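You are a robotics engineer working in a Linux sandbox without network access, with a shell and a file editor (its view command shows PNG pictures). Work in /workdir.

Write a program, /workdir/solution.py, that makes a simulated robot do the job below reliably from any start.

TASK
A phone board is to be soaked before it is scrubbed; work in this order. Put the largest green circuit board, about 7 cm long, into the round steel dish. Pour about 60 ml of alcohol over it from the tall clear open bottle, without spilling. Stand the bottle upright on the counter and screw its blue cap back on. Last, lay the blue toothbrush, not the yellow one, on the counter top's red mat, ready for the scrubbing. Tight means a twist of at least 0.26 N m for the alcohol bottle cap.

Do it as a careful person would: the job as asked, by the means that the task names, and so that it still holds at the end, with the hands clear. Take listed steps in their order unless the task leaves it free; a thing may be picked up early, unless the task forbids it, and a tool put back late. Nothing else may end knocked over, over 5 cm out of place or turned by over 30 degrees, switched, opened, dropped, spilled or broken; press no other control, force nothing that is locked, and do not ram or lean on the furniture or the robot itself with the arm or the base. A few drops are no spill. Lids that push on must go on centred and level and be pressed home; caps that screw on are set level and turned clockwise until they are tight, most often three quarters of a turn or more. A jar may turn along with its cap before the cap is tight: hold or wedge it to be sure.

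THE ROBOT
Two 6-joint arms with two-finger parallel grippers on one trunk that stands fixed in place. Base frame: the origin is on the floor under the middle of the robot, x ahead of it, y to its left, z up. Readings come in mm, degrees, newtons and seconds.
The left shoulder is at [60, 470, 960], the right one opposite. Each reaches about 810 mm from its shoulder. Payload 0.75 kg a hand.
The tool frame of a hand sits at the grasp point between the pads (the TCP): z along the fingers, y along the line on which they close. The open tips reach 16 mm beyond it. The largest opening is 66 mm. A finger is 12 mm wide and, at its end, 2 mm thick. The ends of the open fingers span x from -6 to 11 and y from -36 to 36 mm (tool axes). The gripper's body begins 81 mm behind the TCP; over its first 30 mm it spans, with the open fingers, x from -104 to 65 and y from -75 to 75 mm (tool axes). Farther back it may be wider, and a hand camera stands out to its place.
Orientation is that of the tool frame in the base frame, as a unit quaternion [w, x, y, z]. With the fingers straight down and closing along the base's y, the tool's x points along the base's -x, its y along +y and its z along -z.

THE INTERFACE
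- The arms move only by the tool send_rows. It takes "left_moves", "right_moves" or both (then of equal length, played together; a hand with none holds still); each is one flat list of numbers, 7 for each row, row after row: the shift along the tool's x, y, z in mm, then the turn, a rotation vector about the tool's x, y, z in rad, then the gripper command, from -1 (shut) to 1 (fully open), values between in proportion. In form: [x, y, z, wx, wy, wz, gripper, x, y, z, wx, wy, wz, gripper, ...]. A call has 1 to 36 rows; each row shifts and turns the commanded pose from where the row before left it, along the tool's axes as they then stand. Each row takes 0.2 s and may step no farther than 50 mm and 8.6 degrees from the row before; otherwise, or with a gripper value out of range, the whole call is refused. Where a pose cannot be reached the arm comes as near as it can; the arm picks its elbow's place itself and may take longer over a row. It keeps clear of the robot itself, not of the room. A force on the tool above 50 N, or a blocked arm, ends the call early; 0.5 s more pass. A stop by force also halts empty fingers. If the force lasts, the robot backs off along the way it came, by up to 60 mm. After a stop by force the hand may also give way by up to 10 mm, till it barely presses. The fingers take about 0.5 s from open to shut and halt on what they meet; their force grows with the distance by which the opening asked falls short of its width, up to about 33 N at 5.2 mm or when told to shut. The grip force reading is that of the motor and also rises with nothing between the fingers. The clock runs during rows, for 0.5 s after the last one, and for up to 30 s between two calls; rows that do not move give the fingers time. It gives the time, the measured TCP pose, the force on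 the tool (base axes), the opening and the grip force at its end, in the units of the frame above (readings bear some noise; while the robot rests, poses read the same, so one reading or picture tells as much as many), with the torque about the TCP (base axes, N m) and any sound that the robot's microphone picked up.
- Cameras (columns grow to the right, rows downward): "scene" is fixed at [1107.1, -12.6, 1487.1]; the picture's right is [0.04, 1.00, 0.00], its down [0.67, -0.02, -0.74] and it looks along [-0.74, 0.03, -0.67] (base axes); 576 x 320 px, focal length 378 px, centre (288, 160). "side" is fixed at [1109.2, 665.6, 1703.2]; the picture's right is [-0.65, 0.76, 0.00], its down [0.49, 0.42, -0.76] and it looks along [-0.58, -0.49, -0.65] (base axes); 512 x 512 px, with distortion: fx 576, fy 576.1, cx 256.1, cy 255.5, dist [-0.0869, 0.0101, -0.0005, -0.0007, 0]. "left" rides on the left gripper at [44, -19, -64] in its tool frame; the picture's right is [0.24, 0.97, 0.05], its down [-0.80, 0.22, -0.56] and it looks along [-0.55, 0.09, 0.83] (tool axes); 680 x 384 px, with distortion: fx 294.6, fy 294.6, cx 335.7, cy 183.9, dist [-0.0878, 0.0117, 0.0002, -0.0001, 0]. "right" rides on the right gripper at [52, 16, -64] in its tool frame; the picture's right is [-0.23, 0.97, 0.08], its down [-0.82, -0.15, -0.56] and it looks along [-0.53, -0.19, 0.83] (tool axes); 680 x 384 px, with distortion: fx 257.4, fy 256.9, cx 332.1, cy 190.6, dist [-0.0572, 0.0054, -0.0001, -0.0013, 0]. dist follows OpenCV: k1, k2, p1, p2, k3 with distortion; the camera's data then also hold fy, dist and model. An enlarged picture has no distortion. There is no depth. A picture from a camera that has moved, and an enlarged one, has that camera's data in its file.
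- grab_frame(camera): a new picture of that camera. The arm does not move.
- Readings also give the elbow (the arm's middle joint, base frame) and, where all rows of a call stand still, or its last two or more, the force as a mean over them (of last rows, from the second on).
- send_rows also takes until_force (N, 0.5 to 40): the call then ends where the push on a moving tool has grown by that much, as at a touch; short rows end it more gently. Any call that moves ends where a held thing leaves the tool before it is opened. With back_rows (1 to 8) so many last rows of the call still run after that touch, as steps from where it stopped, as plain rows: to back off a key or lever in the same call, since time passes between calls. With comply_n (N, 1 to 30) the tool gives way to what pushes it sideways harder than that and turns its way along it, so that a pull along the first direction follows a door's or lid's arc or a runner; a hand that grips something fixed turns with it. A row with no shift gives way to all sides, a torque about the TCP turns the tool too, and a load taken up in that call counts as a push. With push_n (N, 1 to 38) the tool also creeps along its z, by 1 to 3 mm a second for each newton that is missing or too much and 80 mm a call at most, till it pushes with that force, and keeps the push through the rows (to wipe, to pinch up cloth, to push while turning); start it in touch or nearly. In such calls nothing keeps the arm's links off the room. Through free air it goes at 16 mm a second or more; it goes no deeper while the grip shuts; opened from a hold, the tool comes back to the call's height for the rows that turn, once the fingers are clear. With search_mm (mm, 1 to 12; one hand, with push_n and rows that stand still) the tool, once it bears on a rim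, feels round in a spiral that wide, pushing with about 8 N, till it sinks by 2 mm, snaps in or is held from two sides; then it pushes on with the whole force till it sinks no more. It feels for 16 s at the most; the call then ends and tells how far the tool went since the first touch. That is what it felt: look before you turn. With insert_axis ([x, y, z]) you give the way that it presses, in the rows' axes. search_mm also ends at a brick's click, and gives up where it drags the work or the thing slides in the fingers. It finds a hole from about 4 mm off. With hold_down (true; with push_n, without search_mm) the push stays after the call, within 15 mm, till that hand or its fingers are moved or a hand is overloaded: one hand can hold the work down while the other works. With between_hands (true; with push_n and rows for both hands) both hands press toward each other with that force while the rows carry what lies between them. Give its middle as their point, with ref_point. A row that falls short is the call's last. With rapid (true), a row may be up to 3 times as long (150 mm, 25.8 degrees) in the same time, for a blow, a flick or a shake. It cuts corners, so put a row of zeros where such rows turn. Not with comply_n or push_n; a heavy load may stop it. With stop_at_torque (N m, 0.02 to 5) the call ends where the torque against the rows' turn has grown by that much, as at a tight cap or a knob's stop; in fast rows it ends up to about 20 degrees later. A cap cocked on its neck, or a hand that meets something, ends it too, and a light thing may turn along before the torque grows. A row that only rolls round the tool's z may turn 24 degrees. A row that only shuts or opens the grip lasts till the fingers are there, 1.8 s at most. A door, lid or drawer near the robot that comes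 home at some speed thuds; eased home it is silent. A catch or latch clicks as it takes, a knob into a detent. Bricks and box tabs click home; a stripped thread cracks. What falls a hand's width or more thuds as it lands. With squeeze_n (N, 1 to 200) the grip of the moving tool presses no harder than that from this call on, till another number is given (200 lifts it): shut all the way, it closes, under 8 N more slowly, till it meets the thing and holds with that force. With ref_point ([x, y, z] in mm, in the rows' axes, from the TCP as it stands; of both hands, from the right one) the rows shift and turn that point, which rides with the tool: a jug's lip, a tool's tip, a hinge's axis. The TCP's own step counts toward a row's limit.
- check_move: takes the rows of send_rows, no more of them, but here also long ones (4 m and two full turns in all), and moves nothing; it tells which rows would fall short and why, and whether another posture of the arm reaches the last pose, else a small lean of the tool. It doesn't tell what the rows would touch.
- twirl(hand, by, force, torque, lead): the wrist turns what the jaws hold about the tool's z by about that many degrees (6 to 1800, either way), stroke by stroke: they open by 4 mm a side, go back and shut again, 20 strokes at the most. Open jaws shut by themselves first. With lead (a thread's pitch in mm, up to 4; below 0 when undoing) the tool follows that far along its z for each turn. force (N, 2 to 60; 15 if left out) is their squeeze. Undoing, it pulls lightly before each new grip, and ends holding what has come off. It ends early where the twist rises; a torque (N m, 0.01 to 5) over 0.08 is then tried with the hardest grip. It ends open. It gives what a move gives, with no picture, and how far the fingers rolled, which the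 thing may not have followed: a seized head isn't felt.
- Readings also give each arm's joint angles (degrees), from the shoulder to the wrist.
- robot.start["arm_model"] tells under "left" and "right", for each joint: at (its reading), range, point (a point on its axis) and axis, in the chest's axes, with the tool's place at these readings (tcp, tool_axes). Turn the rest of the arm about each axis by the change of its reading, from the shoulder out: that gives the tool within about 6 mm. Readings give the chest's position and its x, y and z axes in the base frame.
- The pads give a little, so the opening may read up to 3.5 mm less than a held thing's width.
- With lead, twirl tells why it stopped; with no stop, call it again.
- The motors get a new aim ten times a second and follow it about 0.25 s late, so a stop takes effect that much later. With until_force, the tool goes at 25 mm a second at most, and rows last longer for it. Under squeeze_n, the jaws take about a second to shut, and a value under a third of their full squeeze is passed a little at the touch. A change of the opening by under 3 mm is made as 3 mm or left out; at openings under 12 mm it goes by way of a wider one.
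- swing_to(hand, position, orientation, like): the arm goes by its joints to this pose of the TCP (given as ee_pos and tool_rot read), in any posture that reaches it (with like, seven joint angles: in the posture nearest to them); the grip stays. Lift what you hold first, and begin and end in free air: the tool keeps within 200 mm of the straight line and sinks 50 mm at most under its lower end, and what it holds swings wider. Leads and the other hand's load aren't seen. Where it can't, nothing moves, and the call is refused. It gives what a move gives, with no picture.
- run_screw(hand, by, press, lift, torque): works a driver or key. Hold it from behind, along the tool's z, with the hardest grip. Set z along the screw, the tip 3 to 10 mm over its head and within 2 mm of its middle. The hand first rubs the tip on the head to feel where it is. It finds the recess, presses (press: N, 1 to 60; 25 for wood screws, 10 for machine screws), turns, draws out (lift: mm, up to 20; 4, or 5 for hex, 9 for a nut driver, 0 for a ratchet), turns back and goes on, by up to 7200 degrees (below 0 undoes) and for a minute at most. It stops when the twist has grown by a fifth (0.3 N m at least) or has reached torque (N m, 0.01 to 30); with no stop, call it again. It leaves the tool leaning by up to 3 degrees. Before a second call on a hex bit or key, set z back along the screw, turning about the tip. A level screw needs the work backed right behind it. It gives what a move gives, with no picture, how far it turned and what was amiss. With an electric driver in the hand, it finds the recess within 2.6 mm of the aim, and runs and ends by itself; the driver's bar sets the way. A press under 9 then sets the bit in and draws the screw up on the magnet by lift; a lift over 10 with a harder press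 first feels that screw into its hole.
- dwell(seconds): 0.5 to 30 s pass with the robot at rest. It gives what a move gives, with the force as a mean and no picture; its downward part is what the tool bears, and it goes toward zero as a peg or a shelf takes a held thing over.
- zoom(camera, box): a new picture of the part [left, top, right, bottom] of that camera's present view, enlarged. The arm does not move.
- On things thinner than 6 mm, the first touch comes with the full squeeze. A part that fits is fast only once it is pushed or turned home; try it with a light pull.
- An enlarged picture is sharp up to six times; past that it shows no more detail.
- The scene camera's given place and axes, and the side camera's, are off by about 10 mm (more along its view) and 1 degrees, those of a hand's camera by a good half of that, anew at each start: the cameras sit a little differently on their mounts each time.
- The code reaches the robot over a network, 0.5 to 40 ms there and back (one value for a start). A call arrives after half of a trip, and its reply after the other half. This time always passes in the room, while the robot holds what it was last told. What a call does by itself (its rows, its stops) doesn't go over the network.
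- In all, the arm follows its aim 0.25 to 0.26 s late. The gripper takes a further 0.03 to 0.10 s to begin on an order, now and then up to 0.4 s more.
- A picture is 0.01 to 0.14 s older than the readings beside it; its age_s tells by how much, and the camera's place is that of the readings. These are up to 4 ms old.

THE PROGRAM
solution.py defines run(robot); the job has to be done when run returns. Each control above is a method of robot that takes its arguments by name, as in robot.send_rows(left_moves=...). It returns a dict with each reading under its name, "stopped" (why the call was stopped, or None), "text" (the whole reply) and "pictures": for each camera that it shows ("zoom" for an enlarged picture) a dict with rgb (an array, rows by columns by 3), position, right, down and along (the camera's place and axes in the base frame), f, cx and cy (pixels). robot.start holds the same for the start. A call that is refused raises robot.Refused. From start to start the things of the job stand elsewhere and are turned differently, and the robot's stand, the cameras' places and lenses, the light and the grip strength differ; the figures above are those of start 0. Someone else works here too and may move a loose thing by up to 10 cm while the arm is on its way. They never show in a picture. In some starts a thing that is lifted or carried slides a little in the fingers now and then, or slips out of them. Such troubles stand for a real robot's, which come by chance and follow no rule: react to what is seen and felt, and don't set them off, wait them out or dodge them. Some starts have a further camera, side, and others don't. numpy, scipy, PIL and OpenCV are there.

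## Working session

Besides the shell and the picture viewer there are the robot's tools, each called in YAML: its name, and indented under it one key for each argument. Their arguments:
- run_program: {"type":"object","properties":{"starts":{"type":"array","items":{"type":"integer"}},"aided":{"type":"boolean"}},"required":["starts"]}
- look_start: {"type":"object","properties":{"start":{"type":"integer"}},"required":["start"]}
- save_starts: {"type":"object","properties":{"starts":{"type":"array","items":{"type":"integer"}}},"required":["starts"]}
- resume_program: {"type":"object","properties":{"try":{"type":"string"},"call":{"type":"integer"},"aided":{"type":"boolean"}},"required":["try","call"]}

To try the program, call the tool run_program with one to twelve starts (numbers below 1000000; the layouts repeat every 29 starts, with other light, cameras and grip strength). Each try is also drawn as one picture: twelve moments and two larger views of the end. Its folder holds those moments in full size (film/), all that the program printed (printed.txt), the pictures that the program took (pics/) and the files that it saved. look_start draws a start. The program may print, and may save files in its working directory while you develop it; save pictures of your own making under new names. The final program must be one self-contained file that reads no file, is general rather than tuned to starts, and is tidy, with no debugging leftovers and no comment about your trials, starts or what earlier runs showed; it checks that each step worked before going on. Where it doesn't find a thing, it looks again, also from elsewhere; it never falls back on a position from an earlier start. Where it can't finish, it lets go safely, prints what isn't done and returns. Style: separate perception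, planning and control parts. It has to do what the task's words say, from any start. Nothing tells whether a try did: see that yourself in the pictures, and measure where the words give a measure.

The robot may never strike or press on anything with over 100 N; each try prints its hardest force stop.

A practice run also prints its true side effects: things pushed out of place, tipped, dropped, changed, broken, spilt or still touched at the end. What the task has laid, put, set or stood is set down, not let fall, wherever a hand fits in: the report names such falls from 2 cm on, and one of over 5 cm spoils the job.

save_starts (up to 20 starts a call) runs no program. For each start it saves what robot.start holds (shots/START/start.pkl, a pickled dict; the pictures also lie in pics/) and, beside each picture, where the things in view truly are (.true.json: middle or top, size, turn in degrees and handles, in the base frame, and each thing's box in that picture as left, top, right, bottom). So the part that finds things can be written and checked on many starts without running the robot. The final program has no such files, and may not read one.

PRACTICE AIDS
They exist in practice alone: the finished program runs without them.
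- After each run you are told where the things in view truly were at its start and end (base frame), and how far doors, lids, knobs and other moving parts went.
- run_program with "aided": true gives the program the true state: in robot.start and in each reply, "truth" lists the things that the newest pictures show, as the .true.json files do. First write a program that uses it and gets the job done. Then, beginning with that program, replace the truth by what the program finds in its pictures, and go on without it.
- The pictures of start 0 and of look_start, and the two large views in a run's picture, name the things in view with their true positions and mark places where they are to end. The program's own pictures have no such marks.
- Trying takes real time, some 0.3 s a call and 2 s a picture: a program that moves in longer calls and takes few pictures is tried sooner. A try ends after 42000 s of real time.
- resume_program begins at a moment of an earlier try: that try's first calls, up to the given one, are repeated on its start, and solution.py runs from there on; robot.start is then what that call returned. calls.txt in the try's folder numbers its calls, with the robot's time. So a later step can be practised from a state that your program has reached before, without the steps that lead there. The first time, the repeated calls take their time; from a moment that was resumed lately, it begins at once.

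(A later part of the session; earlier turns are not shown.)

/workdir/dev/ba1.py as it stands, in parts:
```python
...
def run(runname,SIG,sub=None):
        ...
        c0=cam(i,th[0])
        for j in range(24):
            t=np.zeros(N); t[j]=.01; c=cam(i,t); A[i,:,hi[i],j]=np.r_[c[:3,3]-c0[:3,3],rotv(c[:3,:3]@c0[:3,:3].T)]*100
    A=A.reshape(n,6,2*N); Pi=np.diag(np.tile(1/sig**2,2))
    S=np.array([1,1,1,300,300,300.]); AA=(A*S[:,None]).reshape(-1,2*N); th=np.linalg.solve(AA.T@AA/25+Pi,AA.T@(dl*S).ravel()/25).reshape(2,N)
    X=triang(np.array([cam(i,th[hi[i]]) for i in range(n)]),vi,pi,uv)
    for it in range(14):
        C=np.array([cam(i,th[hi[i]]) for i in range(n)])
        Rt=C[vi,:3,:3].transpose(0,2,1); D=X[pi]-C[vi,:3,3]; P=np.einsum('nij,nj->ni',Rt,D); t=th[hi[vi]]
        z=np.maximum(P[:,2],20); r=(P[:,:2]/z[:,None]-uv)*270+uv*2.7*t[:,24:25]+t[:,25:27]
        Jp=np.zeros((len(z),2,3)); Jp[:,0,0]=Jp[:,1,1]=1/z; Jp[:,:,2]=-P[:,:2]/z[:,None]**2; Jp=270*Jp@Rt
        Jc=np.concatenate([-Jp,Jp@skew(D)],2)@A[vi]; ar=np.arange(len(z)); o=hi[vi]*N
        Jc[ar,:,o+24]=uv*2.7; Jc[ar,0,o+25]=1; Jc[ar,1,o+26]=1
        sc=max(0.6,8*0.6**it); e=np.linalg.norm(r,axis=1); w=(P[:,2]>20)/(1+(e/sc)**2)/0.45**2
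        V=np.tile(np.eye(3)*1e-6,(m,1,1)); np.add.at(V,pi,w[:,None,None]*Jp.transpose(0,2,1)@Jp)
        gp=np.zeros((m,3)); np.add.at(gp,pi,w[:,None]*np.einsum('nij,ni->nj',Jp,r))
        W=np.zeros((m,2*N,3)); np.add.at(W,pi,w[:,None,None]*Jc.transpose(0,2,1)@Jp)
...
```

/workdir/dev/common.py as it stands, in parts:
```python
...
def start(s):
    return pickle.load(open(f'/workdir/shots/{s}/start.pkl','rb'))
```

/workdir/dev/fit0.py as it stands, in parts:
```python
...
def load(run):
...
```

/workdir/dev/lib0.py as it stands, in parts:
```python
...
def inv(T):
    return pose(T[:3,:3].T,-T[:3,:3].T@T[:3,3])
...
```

View /workdir/tmp/m.png

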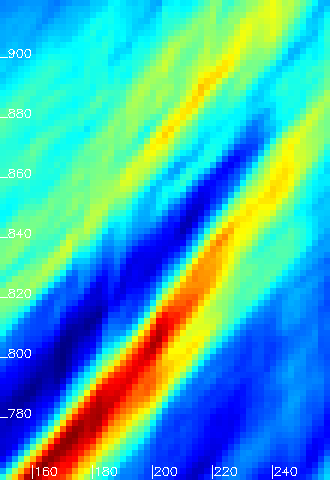

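```bash
mkdir -p /workdir/src && cd /workdir && cat > src/10_base.py <<'EOF'
"""Soak a phone board: board into the dish, alcohol over it, cap on, brush on the mat.

The file has five parts: arm models, perception, planning, control and the job itself.
Lengths are in mm, angles in degrees and poses are 4 x 4 matrices in the base frame.
"""
import itertools
from dataclasses import dataclass, field

import cv2
import numpy as np
from scipy import ndimage, sparse
from scipy.optimize import brentq, least_squares
from scipy.sparse.csgraph import connected_components
from scipy.spatial import cKDTree
from scipy.spatial.transform import Rotation

HANDS = ("left", "right")
UP = np.array([0.0, 0.0, 1.0])


class Trouble(Exception):
    """A step could not be done."""


# ======================================================================================
# Geometry and arm models
# ======================================================================================

def rot(axis, degrees):
    """Rotation about the x, y or z axis."""
    c, s = np.cos(np.radians(degrees)), np.sin(np.radians(degrees))
    if axis == "x":
        return np.array([[1, 0, 0], [0, c, -s], [0, s, c]])
    if axis == "y":
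        return np.array([[c, 0, s], [0, 1, 0], [-s, 0, c]])
    return np.array([[c, -s, 0], [s, c, 0], [0, 0, 1]])


def from_rotvec(degrees):
    return cv2.Rodrigues(np.radians(np.asarray(degrees, float)))[0]


def to_rotvec(matrix):
    return Rotation.from_matrix(matrix).as_rotvec(degrees=True)


def pose(turn=None, place=(0, 0, 0)):
    result = np.eye(4)
    if turn is not None:
        result[:3, :3] = turn
    result[:3, 3] = place
    return result


def inverse(frame):
    return pose(frame[:3, :3].T, -frame[:3, :3].T @ frame[:3, 3])


def apply(frame, points):
    return np.asarray(points, float) @ frame[:3, :3].T + frame[:3, 3]


def shifted(frame, shift):
    return pose(frame[:3, :3], frame[:3, 3] + shift)


def norm(vectors):
    return np.linalg.norm(vectors, axis=-1)


def unit(vectors):
    return vectors / np.maximum(norm(vectors), 1e-9)[..., None]


def heading(vector):
    return np.degrees(np.arctan2(vector[1], vector[0]))


def wrap(degrees):
    return (degrees + 180) % 360 - 180


def apart(a, b):
    """Distance and angle between two poses."""
    return norm(a[:3, 3] - b[:3, 3]), norm(to_rotvec(a[:3, :3] @ b[:3, :3].T))


def between(a, b, mm, degrees):
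    """Evenly spaced poses after a, up to and including b."""
    distance, angle = apart(a, b)
    count = int(max(distance / mm, angle / degrees)) + 1
    turn = to_rotvec(b[:3, :3] @ a[:3, :3].T)
    return [pose(from_rotvec(turn * f) @ a[:3, :3], a[:3, 3] + f * (b[:3, 3] - a[:3, 3]))
            for f in np.arange(1, count + 1) / count]


class ArmModel:
    """Kinematics of one arm. With errors of zero it gives the pose as the motors read it.

    The errors are: joint offsets (6), joint sag per N m (4), the camera's shift and turn
    on its bracket (6), the shoulder's shift (3) and tilt (2), and link lengths (2).
    """

    ERROR_SIZES = np.r_[1, 0.6, 0.6, 3, 3, 3, 0.04, 0.12, 0.15, 0.15, 4, 4, 7, 0.4, 0.4, 0.4,
                        1.5, 1.5, 1.5, 0.1, 0.1, 0.7, 0.7]
    MOVING = [0, 1, 3, 4, 5, 6]
    TOOL_AXES = rot("y", 90)

    def __init__(self, start, hand, errors=None):
        model = start["arm_model"][hand]
        points = np.array(model["point"])[self.MOVING]
        upper = points[2] - points[1]
        errors = np.zeros(len(self.ERROR_SIZES)) if errors is None else errors
        self.mirror = np.sign(model["axis"][0][2])
        self.limits = np.array(model["range"])[self.MOVING]
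        self.crank = np.degrees(np.arccos(unit(upper)[2])) - model["at"][1]
        self.upper = norm(upper) + errors[21]
        self.fore = norm(points[4] - points[2]) + errors[22]
        self.hand = norm(model["tcp"] - points[4])
        self.shoulder = points[1] + np.round(start["chest position"]) + errors[16:19]
        self.tilt = from_rotvec([*errors[19:21], 0])
        self.offset = errors[:6]
        self.sag = np.r_[0, errors[6:10], 0]
        tool = pose(Rotation.from_matrix(np.transpose(model["tool_axes"])).as_matrix(),
                    model["tcp"] + np.round(start["chest position"]))
        self.mount = (inverse(tool) @ picture_pose(start["pictures"][hand])
                      @ pose(from_rotvec(errors[13:16]), errors[10:13]))

    def _drift(self, q):
        """How far each joint truly stands from its reading."""
        upper, fore = np.sin(np.radians([q[1] + self.crank, q[1] + q[2]]))
        wrist = rot("y", q[1] + q[2] - 90) @ rot("x", q[3])
        weight = np.cross(wrist @ rot("y", q[4])[:, 0], -0.75 * UP)
        elbow = 3.8 * fore + weight[1]
        torque = [0, elbow + 6.1 * upper, elbow, weight @ wrist[:, 0], weight @ wrist[:, 1], 0]
        return self.offset + self.sag * torque

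    def links(self, q):
        """Elbow, wrist and tool pose at joint readings q."""
        q = q + self._drift(q)
        plane = self.tilt @ rot("z", self.mirror * q[0])
        elbow = self.shoulder + self.upper * plane @ rot("y", q[1] + self.crank)[:, 2]
        fore = plane @ rot("y", q[1] + q[2] - 90)
        wrist = elbow + self.fore * fore[:, 0]
        turn = (fore @ rot("x", self.mirror * q[3]) @ rot("y", q[4])
                @ rot("x", self.mirror * q[5]) @ self.TOOL_AXES)
        return elbow, wrist, pose(turn, wrist + self.hand * turn[:, 2])

    def tool(self, q):
        return self.links(q)[2]

    def camera(self, q):
        return self.tool(q) @ self.mount

    def postures(self, tool):
        """The joint readings (two wrist postures) that put the tool at this pose."""
        wrist = self.tilt.T @ (tool[:3, 3] - self.hand * tool[:3, 2] - self.shoulder)
        reach = norm(wrist)
        if not 100 < reach < self.upper + self.fore:
            return []
        a, b = self.upper, self.fore
        bend = np.degrees(np.arccos((reach ** 2 - a * a - b * b) / (2 * a * b)))
        lean = np.degrees(np.arccos(wrist[2] / reach)
                          - np.arccos((a * a + reach ** 2 - b * b) / (2 * a * reach)))
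        fore = self.tilt @ rot("z", heading(wrist)) @ rot("y", lean + bend - 90)
        rest = fore.T @ tool[:3, :3] @ self.TOOL_AXES.T
        found = []
        for sign in (1, -1):
            roll = heading([-sign * rest[2, 0], sign * rest[1, 0]])
            pitch = sign * np.degrees(np.arccos(np.clip(rest[0, 0], -1, 1)))
            twist = heading([sign * rest[0, 2], sign * rest[0, 1]])
            q = np.array([self.mirror * heading(wrist), lean - self.crank, bend + self.crank,
                          self.mirror * roll, pitch, self.mirror * twist])
            found.append(q - self._drift(q - self.offset))
        return found

    def slack(self, q):
        """Degrees left to the nearest joint limit; a nearly straight elbow counts as one."""
        return min(np.min(q - self.limits[:, 0]), np.min(self.limits[:, 1] - q), q[2] - 26)

    def solve(self, tool, near):
        """The allowed posture for this pose that is nearest to another, or None."""
        allowed = [q for q in self.postures(tool) if self.slack(q) > 2]
        return min(allowed, key=lambda q: np.abs(q - near).sum(), default=None)


def picture_pose(picture):
    axes = np.transpose([picture["right"], picture["down"], picture["along"]])
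    return pose(Rotation.from_matrix(axes).as_matrix(), picture["position"])


def pointing(azimuth, dip, roll=0.0):
    """Tool orientation: fingers toward an azimuth, dipped below level, rolled about z."""
    return rot("z", azimuth) @ rot("y", 90 + dip) @ rot("z", roll)


EOF
cat > src/20_view.py <<'EOF'
# ======================================================================================
# Perception: pictures and self-calibration
# ======================================================================================

class View:
    """A picture with the pose of its camera."""

    def __init__(self, picture, frame, hand=None, q=None, gap=0.0):
        self.rgb = picture["rgb"]
        self.size = np.array(self.rgb.shape[1::-1])
        self.focal = np.array([picture["f"], picture.get("fy", picture["f"])])
        self.centre = np.array([picture["cx"], picture["cy"]]) - 0.5
        self.dist = np.array(picture.get("dist", np.zeros(5)), float)
        self.frame = frame
        self.hand, self.q, self.gap = hand, q, gap

    @property
    def eye(self):
        return self.frame[:3, 3]

    def project(self, points):
        """Pixels of base-frame points; far outside the picture for those out of sight."""
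        local = (np.asarray(points, float) - self.eye) @ self.frame[:3, :3]
        depth = np.maximum(local[..., 2], 1e-3)
        x, y = local[..., 0] / depth, local[..., 1] / depth
        k1, k2, p1, p2, k3 = self.dist[:5]
        r2 = np.minimum(x * x + y * y, 6)
        radial = 1 + r2 * (k1 + r2 * (k2 + r2 * k3))
        bent = np.stack([x * radial + 2 * p1 * x * y + p2 * (r2 + 2 * x * x),
                         y * radial + 2 * p2 * x * y + p1 * (r2 + 2 * y * y)], -1)
        return np.where(r2[..., None] < 6, bent * self.focal + self.centre, -1e4)

    def slopes(self, pixels):
        """Undistorted (x / z, y / z) of pixels."""
        matrix = np.r_[np.c_[np.diag(self.focal), self.centre], [[0, 0, 1]]]
        pixels = np.asarray(pixels, float)
        flat = cv2.undistortPointsIter(pixels.reshape(-1, 1, 2), matrix, self.dist, None, None,
                                       (cv2.TERM_CRITERIA_COUNT, 12, 0))
        return flat.reshape(pixels.shape)

    def rays(self, pixels):
        slopes = self.slopes(pixels)
        return unit(slopes @ self.frame[:3, :2].T + self.frame[:3, 2])


def match_features(views):
    """Features seen in several views, as (view index, feature index, slopes) arrays."""
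    sift = cv2.SIFT_create(1500, contrastThreshold=0.012, enable_precise_upscale=True)
    slopes, codes = [], []
    for view in views:
        keys, code = sift.detectAndCompute(cv2.cvtColor(view.rgb, cv2.COLOR_RGB2GRAY), None)
        slopes.append(view.slopes([key.pt for key in keys]) if keys else np.zeros((0, 2)))
        codes.append(np.sqrt(code / code.sum(1, keepdims=True)) if keys else None)
    first = np.cumsum([0] + [len(s) for s in slopes])
    links = [np.zeros((0, 2), int)]
    for i, j in itertools.combinations(range(len(views)), 2):
        if min(len(slopes[i]), len(slopes[j])) < 15:
            continue
        distance = 2 - 2 * codes[i] @ codes[j].T
        best = distance.argmin(1)
        two = np.partition(distance, 1, axis=1)
        a = np.flatnonzero((two[:, 0] < 0.62 * two[:, 1])
                           & (distance.argmin(0)[best] == np.arange(len(best))))
        b = best[a]
        across = unit(np.cross(views[j].eye - views[i].eye,
                               np.c_[slopes[i][a], np.ones(len(a))] @ views[i].frame[:3, :3].T))
        other = unit(np.c_[slopes[j][b], np.ones(len(b))] @ views[j].frame[:3, :3].T)
        likely = np.abs((across * other).sum(1)) < 0.2
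        likely &= norm(slopes[i][a] - slopes[j][b]) > 0.01
        a, b = a[likely], b[likely]
        if len(a) < 15:
            continue
        _, good = cv2.findEssentialMat(slopes[i][a], slopes[j][b], np.eye(3), cv2.USAC_ACCURATE,
                                       0.999, 0.003)
        if good is not None and good.sum() >= 14:
            links.append(np.c_[a + first[i], b + first[j]][good[:, 0] > 0])
    links = np.vstack(links)
    graph = sparse.coo_matrix((np.ones(len(links)), links.T), shape=(first[-1],) * 2)
    track = connected_components(graph, directed=False)[1]
    owner = np.repeat(np.arange(len(views)), np.diff(first))
    count = np.bincount(track)
    distinct = np.bincount(np.unique(np.c_[track, owner], axis=0)[:, 0])
    keep = ((count >= 2) & (count == distinct))[track]
    return owner[keep], np.unique(track[keep], return_inverse=True)[1], np.vstack(slopes)[keep]


def sum_by(index, values):
    total = np.zeros((index.max() + 1,) + values.shape[1:])
    np.add.at(total, index, values)
    return total


def triangulate(frames, track, slopes):
    """Where the sight lines of each track meet; frames holds one camera pose a sighting."""
    rays = unit(np.einsum("nij,nj->ni", frames[:, :3, :3], np.c_[slopes, np.ones(len(slopes))]))
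    across = np.eye(3) - rays[:, :, None] * rays[:, None]
    eyes = frames[:, :3, 3]
    pull = np.einsum("nij,nj->ni", across, eyes) + 1e-4 * (eyes + 500 * rays)
    return np.linalg.solve(sum_by(track, across + 1e-4 * np.eye(3)),
                           sum_by(track, pull)[..., None])[..., 0]


def calibrate(start, views):
    """Find both arms' errors by bundle adjustment of their cameras' pictures.

    Returns the true arm models, the well-fixed feature points and the median miss in pixels.
    """
    owner, track, slopes = match_features(views)
    if len(owner) < 300:
        raise Trouble("the hand cameras see too little to calibrate the arms")
    sizes = ArmModel.ERROR_SIZES
    side = np.array([HANDS.index(view.hand) for view in views])

    def cameras(errors):
        models = [ArmModel(start, hand, e) for hand, e in zip(HANDS, errors)]
        return np.array([models[s].camera(view.q) for s, view in zip(side, views)])

    errors = np.zeros((2, len(sizes)))
    frames = cameras(errors)
    effect = np.zeros((len(views), 6, 2, len(sizes)))
    for k, step in enumerate(0.01 * np.eye(len(sizes))):
        moved = cameras(errors + step)
        turn = np.radians(to_rotvec(moved[:, :3, :3] @ frames[:, :3, :3].transpose(0, 2, 1)))
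        effect[np.arange(len(views)), :, side, k] = 100 * np.c_[(moved - frames)[:, :3, 3], turn]
    effect = effect.reshape(len(views), 6, -1)[owner]
    prior = np.diag(np.tile(sizes ** -2.0, 2))
    focal = np.array([view.focal[0] for view in views])[owner, None]

    for tolerance in np.maximum(30 * 0.72 ** np.arange(22), 0.6):
        if tolerance > 1.5:
            points = triangulate(frames[owner], track, slopes)
        back = frames[owner, :3, :3].transpose(0, 2, 1)
        sight = points[track] - frames[owner, :3, 3]
        local = np.einsum("nij,nj->ni", back, sight)
        depth = np.maximum(local[:, 2:], 60)
        miss = (local[:, :2] / depth - slopes) * focal
        weight = (local[:, 2] > 60) / (1 + (norm(miss) / tolerance) ** 2) / tolerance ** 2
        by_point = (focal / depth)[..., None] * (
            back[:, :2] - (local[:, :2] / depth)[..., None] * back[:, 2:])
        by_error = np.concatenate([-by_point, np.cross(by_point, sight[:, None])], 2) @ effect
        point_t = weight[:, None, None] * by_point.transpose(0, 2, 1)
        error_t = weight[:, None, None] * by_error.transpose(0, 2, 1)
        spread = np.linalg.inv(sum_by(track, point_t @ by_point) + 1e-6 * np.eye(3))
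        pull = sum_by(track, point_t @ miss[..., None])
        mixed = sum_by(track, error_t @ by_point)
        normal = (np.tensordot(error_t, by_error, ([0, 2], [0, 1]))
                  - np.tensordot(mixed @ spread, mixed, ([0, 2], [0, 2])))
        slope = (error_t @ miss[..., None]).sum(0) - (mixed @ spread @ pull).sum(0)
        step = -np.linalg.solve(normal + prior, slope + prior @ errors.reshape(-1, 1))
        errors += step.reshape(2, -1)
        points -= np.clip(spread @ (pull + mixed.transpose(0, 2, 1) @ step), -60, 60)[..., 0]
        frames = cameras(errors)

    sure = (np.bincount(track, norm(miss) < 1) >= 3) & (np.einsum("nii->n", spread) < 25)
    models = {hand: ArmModel(start, hand, e) for hand, e in zip(HANDS, errors)}
    return models, points[sure], float(np.median(norm(miss))), errors, np.sqrt(np.diag(np.linalg.inv(normal+prior)))


EOF
cat > dev/t1.py <<'EOF'
import pickle,time,sys
exec(open('/workdir/src/10_base.py').read()+open('/workdir/src/20_view.py').read())
np.set_printoptions(precision=2,suppress=True,linewidth=190)
for rn in ('runs/004_start0','runs/004_start3'):
    st,log=pickle.load(open(rn+'/log.pkl','rb')); N={h:ArmModel(st,h) for h in HANDS}; V=[];E=[]
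    for l in log:
        m=N[l['h']]; q=np.array(l['r'][l['h']+'_joint angles'])[m.MOVING]; C=picture_pose(l['pic'])
        q2=min(m.postures(C@inverse(m.mount)),key=lambda x:abs(x-q).sum()); E.append(q2-q)
        V.append(View(l['pic'],C,l['h'],q2))
    print(np.mean(E,0),np.std(E,0))
    z=[o for o in st['truth'] if o['name']=='repair counter'][0]['top'][2]
    for sub in (V,V[0::3],V[1::3],V[2::3]):
        t=time.process_time(); M,X,med,e,sd=calibrate(st,sub)
        if sub is V: M0=M; print(e)
        out=[]
        for h,T in (('left',pose(pointing(0,90),[380,280,796])),('left',pose(pointing(-30,15),[440,-60,850])),('right',pose(pointing(0,90),[400,-180,796]))):
            q=M0[h].postures(T)[0]; D=M[h].tool(q); out+=[D[:3,3]-T[:3,3],round(apart(D,T)[1],2)]
        print(len(X),'%.2f %.1fs'%(med,time.process_time()-t),*out,np.histogram(X[:,2]-z,np.arange(-4,9))[0])
EOF
python3 dev/t1.py
```

```text
[ 0.01 -0.    0.01 -0.03 -0.06  0.06] [0.03 0.07 0.12 0.03 0.07 0.04]
[[-0.33  0.18 -0.39  0.66  0.03  1.47 -0.    0.11  0.02 -0.05 -2.31 -1.17  3.37  0.22  0.15  0.08  0.35  0.78 -0.31 -0.09 -0.1  -0.05 -0.45]
 [-0.88 -0.07 -0.4   2.72 -0.39 -3.82  0.01  0.09  0.06 -0.06 -2.58 -2.54 -4.28 -0.   -0.35 -0.29 -0.36 -0.8   0.33  0.1   0.09  0.03 -0.24]]
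1258 0.33 49.5s [-0.01  0.01 -0.01] 0.0 [-0.    0.01 -0.01] 0.0 [-0.01 -0.01 -0.01] 0.0 [ 9 11 17 65 62 99 90 85 89 61 56 48]
390 0.24 8.0s [-0.3   0.52  0.12] 0.16 [-0.3  -0.06 -0.08] 0.13 [-0.79 -0.54 -0.8 ] 0.12 [ 3  9 13 20 26 32 36 12 24 13  8 11]
383 0.23 6.8s [-1.08  0.91  0.2 ] 0.06 [-0.21  0.51  0.84] 0.08 [-0.86 -0.61  0.31] 0.11 [ 1  0  1  9 10 23 33 23 22 19 18 13]
437 0.24 7.5s [-0.7  -0.99  0.18] 0.1 [-0.88 -1.41  0.22] 0.08 [-0.14 -0.89  0.33] 0.06 [ 0  0  2  5 16 22 13 32 46 31 20 26]
[ 0.01 -0.02  0.03 -0.02 -0.04  0.07] [0.03 0.06 0.08 0.06 0.06 0.05]
[[-0.81  0.25  0.48  2.91  1.56  1.71  0.01 -0.08  0.04  0.03 -0.86 -0.28 11.09  0.42  0.34  0.19  0.48  1.93  0.44 -0.25 -0.23 -0.52 -0.08]
 [-0.58 -0.36  0.85  2.12  1.53 -0.41  0.03 -0.2   0.11  0.19  2.13  4.34  6.63 -0.28 -0.27 -0.24 -0.52 -1.93 -0.42  0.18  0.25 -1.02  0.35]]
1274 0.34 64.3s [-0.  0. -0.] 0.0 [-0.  0. -0.] 0.0 [-0.02 -0.02 -0.01] 0.0 [  9  22  31  43  87 121 104  91  61  56  38  33]
436 0.24 9.4s [-0.13  0.33  0.11] 0.14 [0.82 0.37 0.14] 0.12 [1.68 1.46 0.84] 0.12 [ 6  5 13 17 33 38 36 32 21 16 13 17]
476 0.26 7.9s [ 0.92  0.23 -0.36] 0.25 [1.67 0.39 0.12] 0.28 [ 2.09  2.1  -0.15] 0.24 [ 6  3 12 21 44 60 39 29 22 25 23 20]
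451 0.24 8.1s [ 1.28 -0.5   0.37] 0.14 [ 1.24 -0.04  0.73] 0.34 [-0.11  0.37 -0.8 ] 0.09 [ 1  4  4 14 22 36 50 30 26 29 22 14]
```

```bash
cd /workdir && cat > src/60_control.py <<'EOF'
# ======================================================================================
# Control
# ======================================================================================

class Arm:
    """Moves one arm along joint paths, making up for the play in its joints."""

    PLAY = np.array([0.05, 0.75, 0.3, 0.05, 0.1, 0.1])
    WIDEST = 66.0

    def __init__(self, robot, hand):
        self.robot, self.hand = robot, hand
        self.nominal = ArmModel(robot.start, hand)
        self.model = self.nominal
        self.grip = 1.0
        self._note(robot.start)
        self.aim = self.q.copy()
        self.goal = self.q.copy()

    def _note(self, reply):
        """Take in a reply; the rounded joint angles are sharpened by the position reading."""
        q = np.array(reply[self.hand + "_joint angles"])[ArmModel.MOVING]
        place = self.nominal.tool(q)[:3, 3]
        lever = np.transpose([(self.nominal.tool(q + step)[:3, 3] - place) / 0.1
                              for step in 0.1 * np.eye(6)])
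        miss = reply[self.hand + "_ee_pos"] - place
        self.q = q + lever.T @ np.linalg.solve(lever @ lever.T + 10 * np.eye(3), miss)
        self.gap = reply[self.hand + "_finger_gap"]
        self.reply = reply

    @property
    def tool(self):
        return self.model.tool(self.q)

    def send(self, aims, **options):
        """Command these joint aims, one a row. Returns why the arm stopped early, or None."""
        for first in range(0, len(aims), 36):
            rows = []
            for aim in aims[first:first + 36]:
                step = inverse(self.nominal.tool(self.aim)) @ self.nominal.tool(aim)
                rows += [*step[:3, 3], *np.radians(to_rotvec(step[:3, :3])), self.grip]
                self.aim = np.array(aim)
            moves = {self.hand + "_moves": [float(value) for value in rows]}
            self._note(self.robot.send_rows(**moves, **options))
            if self.reply["stopped"]:
                self.aim, self.goal = self.q.copy(), self.q.copy()
                return self.reply["stopped"]
        return None

    def follow(self, path, mm=30, degrees=6, **options):
        """Go through the postures of a path, no farther than mm and degrees in a row."""
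        aims, lead = [], self.aim - self.goal
        for q in path:
            for goal in fine_steps(self.nominal, self.goal, q, mm, degrees):
                change = goal - self.goal
                wanted = np.sign(change) * self.PLAY
                lead = lead + (wanted - lead) * np.minimum(np.abs(change) / 0.3, 0.7)
                aims.append(goal + lead)
                self.goal = goal
        return self.send(aims + aims[-1:], **options)

    def settle(self, mm=0.8, degrees=0.3, tries=10):
        """Nudge the aim until the arm stands at its goal."""
        for _ in range(tries):
            distance, angle = apart(self.tool, self.model.tool(self.goal))
            DBG.append((round(distance,1),round(angle,2)))
            if distance < mm and angle < degrees:
                return True
            miss = np.clip(self.goal - self.q, -1.5, 1.5)
            lead = (self.aim - self.q) * np.sign(miss)
            short = np.where(np.abs(miss) > 0.06, np.maximum(0.6 * self.PLAY - lead, 0), 0)
            self.send([self.aim + 0.8 * miss + np.sign(miss) * np.minimum(short, 1.5 * self.PLAY)] * 2)
        return False

    def open_to(self, gap, **options):
        self.grip = float(np.clip(2 * gap / self.WIDEST - 1, -1, 1))
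        return self.send([self.aim] * 3, **options)

    def _view(self, picture):
        postures = self.nominal.postures(picture_pose(picture) @ inverse(self.nominal.mount))
        q = min(postures, key=lambda p: np.abs(p - self.q).sum(), default=self.q)
        return View(picture, self.model.camera(q), self.hand, q, self.gap)

    def look(self):
        return self._view(self.robot.grab_frame(camera=self.hand)["pictures"][self.hand])

    def zoom(self, points):
        whole = View(self.robot.start["pictures"][self.hand], self.model.camera(self.q))
        reply = self.robot.zoom(camera=self.hand, box=box_around(whole, points))
        return self._view(reply["pictures"]["zoom"])

DBG=[]
def box_around(view, points):
    pixels = view.project(points)
    low = np.clip(pixels.min(0), 0, view.size - 20)
    high = np.clip(pixels.max(0), low + 20, view.size)
    return [int(v) for v in (*low, *high)]

def fine_steps(model, a, b, mm, degrees):
    """Postures after a up to b, so close that the tool steps at most mm and degrees."""
    count = int(np.abs(b - a).max() / (2 * degrees)) + 1
    while True:
        steps = np.linspace(a, b, count + 1)
        tools = [model.tool(q) for q in steps]
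        worst = np.max([np.divide(apart(*pair), (mm, degrees)) for pair in zip(tools, tools[1:])])
        if worst <= 1:
            return list(steps[1:])
        count = int(count * worst) + 1

VIEWPOINTS = [(330, 330, 1120, 0, 105, 0), (450, 330, 1120, 0, 100, 0), (520, 250, 1040, -100, 90, 0),
    (420, 300, 1060, -60, 90, 0), (330, 110, 1120, 0, 105, 0), (440, 130, 1120, 0, 97, 0), (430, 80, 1040, 60, 90, 0),
    (560, 60, 1040, -20, 65, 0), (600, 150, 1060, -10, 60, -90), (480, 200, 1180, -10, 75, 0), (600, 150, 1040, -35, 60, 80),
    (620, 80, 1040, -30, 50, 150)]
def viewpoints(hand):
    s = 1 if hand == "left" else -1
    return [pose(pointing(s * az, dip, s * roll), [x, s * y, z]) for x, y, z, az, dip, roll in VIEWPOINTS]
def rest_pose(hand):
    s = 1 if hand == "left" else -1
    return pose(pointing(-10 * s, 90), [340, 400 * s, 1090])
EOF
cat > dev/hook.py <<'EOF'

import pickle as _pk, os as _os, traceback as _tb
np.set_printoptions(precision=2,suppress=True,linewidth=190,legacy='1.25')
class _Rec:
    def __init__(s,r): s._r=r; s.log=[]; s.start=r.start; s.Refused=r.Refused
    def __getattr__(s,n):
        f=getattr(s._r,n)
        def g(**k):
            try: r=f(**k)
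            except s.Refused as e:
                s.log.append((n,k,str(e))); raise
            s.log.append((n,k,r)); return r
        return g
_run=run
def run(robot):
    rec=_Rec(robot)
    try: _run(rec)
    finally: _pk.dump((robot.start,rec.log),open('log.pkl','wb'))
EOF
cat > dev/e1.py <<'EOF'
def ball(c,r): return np.array(c)+r*np.vstack([np.eye(3),-np.eye(3)])
def run(robot):
    arms={h:Arm(robot,h) for h in HANDS}; L,R=arms['left'],arms['right']
    def go(a,T,**k):
        q=a.model.solve(T,a.q); assert q is not None,T; s=a.follow([q],**k)
        if s: print('STOP',s)
    def fine(a):
        DBG.clear(); a.settle(); print('settle',DBG)
    for h in HANDS: go(arms[h],rest_pose(h))
    V=[]
    for h in HANDS:
        for T in viewpoints(h):
            go(arms[h],T); V.append(arms[h].look())
        go(arms[h],rest_pose(h))
    M,X,med,e,sd=calibrate(robot.start,V); print(e,sd.reshape(2,-1),med,len(X)); _pk.dump((M,X,V),open('cal.pkl','wb')) if 0 else np.save('err.npy',e)
    for h in HANDS: arms[h].model=M[h]
    T={o['name']:o for o in robot.start['truth']}; z=T['repair counter']['top'][2]
    print('zhist',np.histogram(X[:,2]-z,np.arange(-4,9))[0])
    # touch the counter
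    b=np.array(T['donor board']['centre'])
    for a,p in ((L,[b[0]+20,b[1]+75]),(R,np.array(T['alcohol bottle cap']['centre'][:2])+[-25,-62])):
        go(a,pose(pointing(0,90),[*p,z+260]))
        a.open_to(0); print('gap',a.gap); a.look()
        go(a,pose(pointing(-20,90),[*p,z+200]))
        for zz in (150,100,60,26): go(a,pose(pointing(-20,90),[*p,z+zz]),mm=15)
        fine(a); a.look()
        for zz in range(23,0,-3):
            go(a,pose(pointing(-20,90),[*p,z+zz])); print(zz,a.tool[:3,3]-[*p,z],a.model.tool(a.aim)[2,3]-z,a.reply[a.hand+'_ft_force'])
        for zz in (30,100,150,200,260): go(a,pose(pointing(-20,90),[*p,z+zz]),mm=15); fine(a)
        for g in (20,33,50,66): a.open_to(g); print(g,a.gap)
        go(a,rest_pose(a.hand))
    # pictures of the left hand
    for roll in (0,90):
        go(L,pose(pointing(0,90,roll),[400,110,980])); fine(L)
        C=pose(np.array([[1,0,0],[0,0,1],[0,-1,0.]]),[400,-200,1080])
        for up in (0,180):
            q=R.model.solve(C@pose(rot('z',up))@inverse(R.model.mount),R.q)
            if q is not None: break
        R.follow([q]); fine(R); v=R.zoom(ball([400,110,1070],130))
        _pk.dump((v.rgb,v.frame,v.focal,v.centre,L.tool),open('hand%d.pkl'%roll,'wb'))
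    print(R.q)
    T0=R.nominal.tool(R.nominal.solve(rest_pose('right'),np.array([0,0,90,0,90,0])))
    r=robot.swing_to(hand='right',position=T0[:3,3].tolist(),orientation=Rotation.from_matrix(T0[:3,:3]).as_quat(scalar_first=True).tolist(),like=[0,0,0,90,0,90,0]); print(T0,r['text'])
EOF
cat > dev/t2.py <<'EOF'
exec(open('/workdir/src/10_base.py').read()+open('/workdir/src/60_control.py').read())
import pickle
np.set_printoptions(precision=0,suppress=True)
st=pickle.load(open('shots/0/start.pkl','rb'))
for h in HANDS:
    m=ArmModel(st,h); q=np.array([0,0,90,0,90,0])
    for T in [rest_pose(h)]+viewpoints(h):
        r=m.solve(T,q); print(h,r if r is not None else ('NO',m.postures(T))); q=q if r is None else r
    break
EOF
python3 dev/t2.py; cat src/10_base.py src/20_view.py src/60_control.py dev/e1.py dev/hook.py > solution.py
```

```text
left [ 14. -13.  99.  -0.  95.   4.]
left [ 24.  -1.  81.   6. 114.  25.]
left [ 18.  21.  50.   4. 119.  20.]
left [ 26.  34.  44.   0. 102. -74.]
left [ 25.   8.  81.   0.  92. -35.]
left ('NO', [array([ 48.,  33.,  30.,  14., 126.,  55.]), array([  48.,   33.,   30., -166., -126., -125.])])
left ('NO', [])
left ('NO', [])
left ('NO', [])
left ('NO', [array([ 34.,  45.,  26., -12.,  82., 113.]), array([ 34.,  45.,  26., 168., -82., -67.])])
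left ('NO', [])
left [ 30.  38.  41.   3.  71. -85.]
left ('NO', [array([  36.,   49.,   25.,   -4.,   66., -144.]), array([ 36.,  49.,  25., 176., -66.,  36.])])
```

```bash
cd /workdir && cat > dev/design.py <<'EOF'
import pickle
exec(open('/workdir/src/10_base.py').read()+open('/workdir/src/20_view.py').read())
np.set_printoptions(precision=2,suppress=True,linewidth=190,legacy='1.25')
st=pickle.load(open('shots/0/start.pkl','rb')); rng=np.random.default_rng(0)
Xs=[]
for r in ('runs/004_start0','runs/004_start3'):
    dl,X,C,e,H,b,vi,pi,uv=pickle.load(open(r+'/ba.pkl','rb')); X=X[np.bincount(pi,e<.8)>=4]; Xs.append(X[rng.choice(len(X),150,replace=False)])
X=np.vstack(Xs); m=ArmModel(st,'left'); S=m.ERROR_SIZES; Ms=[ArmModel(st,'left',s) for s in .01*np.eye(len(S))]
im=st['pictures']['left']; free=cv2.erode((cv2.medianBlur(im['rgb'].max(2),21)>55).astype(np.uint8),np.ones((25,25)),borderValue=0)
def vis(v,P):
    u=v.project(P); return ndimage.map_coordinates(free,[u[:,1],u[:,0]],order=0)>0
G=np.array([[x,y,780] for x in range(250,621,30) for y in range(-30,571,30)],float)
def jac(f,q):
    a=f(m,q); return np.array([np.r_[(f(k,q)-a)[:3,3],np.radians(to_rotvec(f(k,q)[:3,:3]@a[:3,:3].T))]*100 for k in Ms]).T
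cands=[]
while len(cands)<900:
    c=(int(rng.integers(30,66)*10),int(rng.integers(-2,42)*10),int(rng.choice([1040,1040,1080,1120,1160])),int(rng.integers(-9,4)*10),int(rng.integers(4,12)*10),int(rng.integers(-9,10)*20))
    q=m.solve(pose(pointing(*c[3:]),c[:3]),np.array([30,0,90,0,90,0]))
    if q is None or m.slack(q)<10 or q[4]<25 or abs(q[3])>75: continue
    v=View(im,m.camera(q)); ok=vis(v,X)
    back=v.frame[:3,:3].T; sight=X-v.eye; loc=sight@back.T; d=np.maximum(loc[:,2:],60)
    Jp=(270/d)[...,None]*(back[None,:2]-(loc[:,:2]/d)[...,None]*back[None,2:])*ok[:,None,None]/1.0
    Je=np.concatenate([-Jp,np.cross(Jp,sight[:,None])],2)@jac(ArmModel.camera,q)
    steep=unit(v.eye-G)[:,2]>.7
    cands.append(dict(c=c,q=q,V=Jp.transpose(0,2,1)@Jp,W=Je.transpose(0,2,1)@Jp,U=np.tensordot(Je,Je,([0,1],[0,1])),cov=vis(v,G)&steep,n=ok.sum()))
work=[pose(pointing(-30,90,r),p) for r,p in ((0,[380,280,796]),(90,[400,180,796]),(-60,[420,80,940]))]+[pose(pointing(-30,15),[440,-60,850]),pose(pointing(-30,0,90),[440,0,880])]
Jw=np.vstack([jac(ArmModel.tool,m.postures(T)[0])*np.array([1,1,1,200,200,200])[:,None] for T in work])
def cost(sel,show=False):
    V=sum(c['V'] for c in sel)+1e-5*np.eye(3); W=sum(c['W'] for c in sel); H=sum(c['U'] for c in sel)-np.tensordot(W@np.linalg.inv(V),W,([0,2],[0,2]))+np.diag(S**-2.)
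    a=np.trace(Jw@np.linalg.inv(H)@Jw.T)/len(work); cov=sum(c['cov']*1 for c in sel); b=(np.maximum(4-cov,0)**2).mean()
    if show: print(np.sqrt(a),b,np.bincount(cov))
    return a+.5*b
sel=list(rng.choice(cands,12))
for it in range(3):
    for i in range(12):
        sel[i]=min(cands,key=lambda c:cost(sel[:i]+[c]+sel[i+1:])+(99 if any(c is s for s in sel[:i]+sel[i+1:]) else 0))
    cost(sel,True)
for c in sorted(sel,key=lambda c:c['q'][5]): print(c['c'],c['q'].round(),c['n'],c['cov'].sum())
EOF
time python3 dev/design.py
```

```text
7.844227204956746 0.09157509157509157 [ 0  0  2 17 42 43 75 65 21  8]
7.837098202047594 0.1282051282051282 [ 0  1  1 22 76 57 63 41 12]
7.837098202047594 0.1282051282051282 [ 0  1  1 22 76 57 63 41 12]
(450, 290, 1160, 30, 40, -120) [  45.    1.   83.  -48.   82. -164.] 51 150
(360, 400, 1040, -60, 40, 40) [ -16.  -21.  129.   53.   68. -135.] 219 0
(380, 80, 1160, 20, 40, -180) [  68.   27.   46.  -51.  100. -104.] 193 168
(380, 390, 1160, -90, 110, 20) [ 25.   1.  71. -20. 115. -92.] 47 224
(370, 160, 1040, -60, 50, 0) [ 39.  -7. 110.  21.  40. -33.] 205 10
(590, 370, 1040, -80, 50, -60) [ -3.  32.  56.  40.  87. -23.] 208 11
(300, 60, 1160, 0, 70, 60) [ 67.  25.  38. -19. 109.  -0.] 231 56
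(380, 410, 1120, -50, 80, -80) [  6. -11.  91.   7.  92.  37.] 129 113
(330, 260, 1160, -90, 60, -140) [ 22. -11.  88.  28.  91.  76.] 103 224
(420, 390, 1160, -80, 50, -180) [-8. -3. 83. 40. 96. 98.] 38 201
(580, 400, 1160, -50, 40, 160) [ -6.  14.  67.  42.  72. 140.] 162 157
(300, 20, 1160, -20, 40, -80) [ 76.  10.  71. -42.  71. 141.] 221 105
real	0m14.314s
user	0m14.340s
sys	0m0.168s
```

```bash
cd /workdir && sed -i 's/S=m.ERROR_SIZES;/S=m.ERROR_SIZES.copy(); S[[0,16,17,18,19,20]]*=.01;/; s/return a+.5\*b/return a+.3*b/' dev/design.py && cat >> dev/design.py <<'EOF'
sel=sorted(sel,key=lambda c:c['q'][5]); qs=[np.array([14,-13,99,0,95,4.])]+[c['q'] for c in sel]+[np.array([14,-13,99,0,95,4.])]
for a,b in zip(qs,qs[1:]):
    P=np.array([m.tool(q)[:3,3] for q in np.linspace(a,b,20)]); print(P.min(0).round(),P.max(0).round())
EOF
python3 dev/design.py
```

```text
1.7071023622722143 0.304029304029304 [ 0  0  9 47 46 47 85 21 12  6]
1.7013288166265597 0.1978021978021978 [ 0  0  3 42 63 77 49 33  5  1]
1.692848925082577 0.26373626373626374 [ 0  1  6 39 57 79 54 31  5  1]
(410, 400, 1160, 30, 50, -160) [  29.  -15.   96.  -34.   78. -140.] 89 171
(590, 370, 1040, 0, 40, 140) [  15.    8.   97.  -25.   28. -108.] 183 36
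(380, 80, 1160, 20, 40, -180) [  68.   27.   46.  -51.  100. -104.] 193 168
(340, 280, 1160, -40, 50, 60) [ 31. -27. 106.   7.  62. -70.] 171 54
(360, 280, 1040, 20, 40, 160) [ 57. -10. 119. -53.  68. -63.] 179 157
(470, 400, 1040, -20, 40, 0) [  4. -14. 123.  30.  25. -38.] 196 0
(300, 60, 1160, 0, 70, 60) [ 67.  25.  38. -19. 109.  -0.] 231 56
(520, 290, 1040, -50, 80, -100) [19. 21. 65.  5. 85. 69.] 90 94
(310, -20, 1080, -10, 40, 0) [ 78.  23.  67. -48.  73.  76.] 237 0
(420, 390, 1160, -80, 50, -180) [-8. -3. 83. 40. 96. 98.] 38 201
(440, 380, 1160, -50, 40, 180) [ -6. -14. 100.  43.  67. 117.] 103 196
(360, 380, 1160, -20, 50, -140) [ 14. -32. 109.   4.  63. 134.] 44 210
[ 338.  400. 1087.] [ 410.  408. 1160.]
[ 410.  368. 1040.] [ 590.  400. 1160.]
[ 380.   80. 1040.] [ 590.  370. 1160.]
[ 340.   80. 1160.] [ 400.  280. 1164.]
[ 340.  280. 1040.] [ 360.  292. 1160.]
[360. 280. 989.] [ 470.  400. 1040.]
[ 300.   60. 1040.] [ 476.  400. 1160.]
[ 300.   60. 1040.] [ 520.  290. 1160.]
[ 310.  -20. 1035.] [ 520.  290. 1080.]
[ 310.  -20. 1065.] [ 436.  390. 1160.]
[ 420.  380. 1159.] [ 440.  390. 1160.]
[ 360.  371. 1152.] [ 440.  380. 1160.]
[ 338.  380. 1087.] [ 360.  401. 1160.]
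```

```bash
cd /workdir && python3 - <<'EOF'
s=open('src/60_control.py').read()
a=s.index('VIEWPOINTS = ['); b=s.index('def viewpoints')
s=s[:a]+'''VIEWPOINTS = [(410, 400, 1160, 30, 50, -160), (590, 370, 1040, 0, 40, 140),
              (380, 80, 1160, 20, 40, 180), (360, 280, 1040, 20, 40, 160),
              (340, 280, 1160, -40, 50, 60), (470, 400, 1040, -20, 40, 0),
              (300, 60, 1160, 0, 70, 60), (520, 290, 1040, -50, 80, -100),
              (310, -20, 1080, -10, 40, 0), (420, 390, 1160, -80, 50, 180),
              (440, 380, 1160, -50, 40, 180), (360, 380, 1160, -20, 50, -140)]
'''+s[b:]
open('src/60_control.py','w').write(s)
s=open('dev/e1.py').read()
s=s.replace("""        for up in (0,180):
            q=R.model.solve(C@pose(rot('z',up))@inverse(R.model.mount),R.q)
            if q is not None: break""","""        q=R.model.solve(C@pose(rot('z',180))@inverse(R.model.mount),R.q); print(q)""")
open('dev/e1.py','w').write(s)
EOF
cat src/10_base.py src/20_view.py src/60_control.py dev/e1.py dev/hook.py > solution.py
```

```text
(no output)
```

run_program:
  starts: [22]
  aided: true

```text
start 22: the program ran to its end; ended at 252 s after 177 calls; force stops 2, the hardest at 62 N; side effects: none; picture: runs/005_start22/film.png
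truly, at the start (base frame, mm): donor board middle [360.0, 270.0, 778.0], turned 45.0 degrees; steel wash dish middle [419.0, 115.0, 797.0], turned 62.0 degrees; alcohol bottle middle [409.0, -97.0, 850.0], turned 87.0 degrees; repair counter top [655.0, 93.0, 776.0], turned 88.0 degrees; old toothbrush middle [405.0, -370.0, 783.0], turned -180.0 degrees; red heat mat top [580.0, -149.0, 778.0], turned 93.0 degrees; alcohol bottle cap middle [365.0, -184.0, 784.0], turned 62.0 degrees; black glue cap middle [573.0, 94.0, 789.0], turned -92.0 degrees; black glue tube middle [571.0, 49.0, 784.0], turned -92.0 degrees; clear glue cap middle [608.0, 92.0, 789.0], turned -92.0 degrees; clear glue tube middle [606.0, 47.0, 784.0], turned -92.0 degrees; hex screwdriver middle [651.0, 66.0, 829.0], turned 88.0 degrees; tripoint screwdriver middle [653.0, 47.0, 828.0], turned 88.0 degrees; star screwdriver middle [652.0, 23.0, 829.0], turned 88.0 degrees; cross screwdriver middle [650.0, 1.0, 829.0], turned 88.0 degrees; screen warmer plug middle [617.0, 263.0, 809.0], turned 88.0 degrees
truly, at the end (base frame, mm): donor board middle [360.0, 270.0, 778.0], turned 45.0 degrees; steel wash dish middle [419.0, 115.0, 797.0], turned 62.0 degrees; alcohol bottle middle [409.0, -97.0, 850.0], turned 87.0 degrees; repair counter top [655.0, 93.0, 776.0], turned 88.0 degrees; old toothbrush middle [405.0, -370.0, 783.0], turned -180.0 degrees; red heat mat top [580.0, -149.0, 778.0], turned 93.0 degrees; black glue cap middle [573.0, 94.0, 789.0], turned -92.0 degrees; black glue tube middle [571.0, 49.0, 784.0], turned -92.0 degrees; clear glue cap middle [608.0, 92.0, 789.0], turned -92.0 degrees; clear glue tube middle [606.0, 47.0, 784.0], turned -92.0 degrees; hex screwdriver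 middle [651.0, 66.0, 829.0], turned 88.0 degrees; tripoint screwdriver middle [653.0, 47.0, 828.0], turned 88.0 degrees; star screwdriver middle [652.0, 23.0, 829.0], turned 88.0 degrees; cross screwdriver middle [650.0, 1.0, 829.0], turned 88.0 degrees; screen warmer plug middle [617.0, 263.0, 809.0], turned 88.0 degrees; screwdriver block middle [651.0, 35.0, 796.0], turned 88.0 degrees
truly, parts that move: dispenser dish slides from 0 (shut) to 5 (open) mm: -0 at the start, -0 to -0 on the way, -0 at the end
2
66 66.0
gap 0.0
settle [(3.6, 0.71), (2.1, 0.47), (1.9, 0.3), (0.8, 0.33), (0.7, 0.27)]
23 [ 1.74  1.3  25.58] 20.781040856558093 [-4.7, -3.8, 4.5]
20 [ 1.88  1.56 21.77] 16.022310790845722 [-1.7, -1.2, 5.0]
17 [ 2.52  2.09 19.67] 12.359295882133893 [-4.5, -4.6, 8.1]
14 [ 2.6   2.01 19.67] 9.065472705775846 [-5.4, -4.4, 17.5]
11 [ 2.7   2.05 19.62] 5.910653955542671 [-3.8, -3.3, 24.5]
8 [ 2.98  1.91 19.51] 2.8173815853338056 [-2.0, -1.5, 35.7]
5 [ 3.06  1.92 19.56] -0.24324934735545867 [-3.7, -4.4, 42.7]
STOP stopped in row 2 (right hand): the force on the tool passed its limit at 59 N (the readings are from after the stop); the commanded pose is now the measured one
2 [ 2.65  1.77 19.89] 19.89292335110781 [1.1, 0.3, 3.2]
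settle [(6.6, 0.72), (0.6, 0.44), (1.3, 0.32), (1.6, 0.44), (1.0, 0.21), (1.1, 0.25), (0.8, 0.16)]
settle [(3.9, 0.59), (1.0, 0.16), (1.0, 0.16), (0.6, 0.16)]
settle [(5.6, 0.36), (0.7, 0.4), (1.4, 0.13), (1.1, 0.21), (0.9, 0.08), (1.0, 0.18), (2.1, 0.39), (1.5, 0.26), (0.5, 0.18)]
settle [(4.9, 0.51), (1.0, 0.15), (0.7, 0.09)]
settle [(4.6, 0.49), (0.9, 0.06), (1.2, 0.19), (1.2, 0.17), (1.0, 0.05), (0.3, 0.13)]
20 20.1
33 33.0
50 50.2
66 66.0
settle [(12.6, 1.22), (12.3, 1.18), (14.5, 1.48), (7.2, 1.01), (1.4, 0.23), (1.4, 0.55), (0.9, 0.35), (8.3, 0.97), (7.7, 0.96), (7.8, 0.84)]
[ 27.52   6.85  91.94  53.61  65.62 -97.8 ]
settle [(5.0, 0.73), (0.8, 0.25)]
settle [(6.8, 0.73), (3.4, 0.41), (2.1, 0.38), (1.7, 0.3), (1.2, 0.25), (1.7, 0.44), (1.0, 0.1), (0.6, 0.16)]
[ 27.52   6.85  91.94  53.61  65.62 -97.8 ]
settle [(0.6, 0.28)]
[ 27.41   6.92  91.91  53.7   65.9  -98.1 ]
[[  -0.98   -0.17    0.    340.  ]
 [  -0.17    0.98    0.   -400.  ]
 [  -0.      0.     -1.   1090.  ]
 [   0.      0.      0.      1.  ]] t: 251.9
left_ee_pos: [400.4, 108.8, 976.7]
left_tool_rot: [-0.002, 0.697, 0.717, 0.001]
left_ft_force: [-6.0, 6.6, 0.9]
left_wrist_torque: [0.24, 0.07, 0.02]
left_finger_gap: 66.0
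left_finger_force: 0.0
left_joint angles: [46.8, 29.1, 0.0, 64.2, -0.1, 87.1, -41.7]
left_elbow: [196.1, 326.0, 1192.9]
right_ee_pos: [344.7, -397.3, 1082.6]
right_tool_rot: [-0.011, -0.092, 0.996, 0.001]
right_ft_force: [14.0, 3.6, 6.7]
right_wrist_torque: [0.15, -0.31, 0.03]
right_finger_gap: 66.0
right_finger_force: 0.1
right_joint angles: [14.2, -11.4, 0.0, 98.3, 0.3, 94.5, 3.5]
right_elbow: [58.9, -470.0, 1265.9]
chest position: [-0.1, 0.1, 959.8]
chest axes: [[1.0, 0.0, 0.0], [0.0, 1.0, 0.0], [0.0, 0.0, 1.0]]
stops so far: 2, the hardest at 62 N
```

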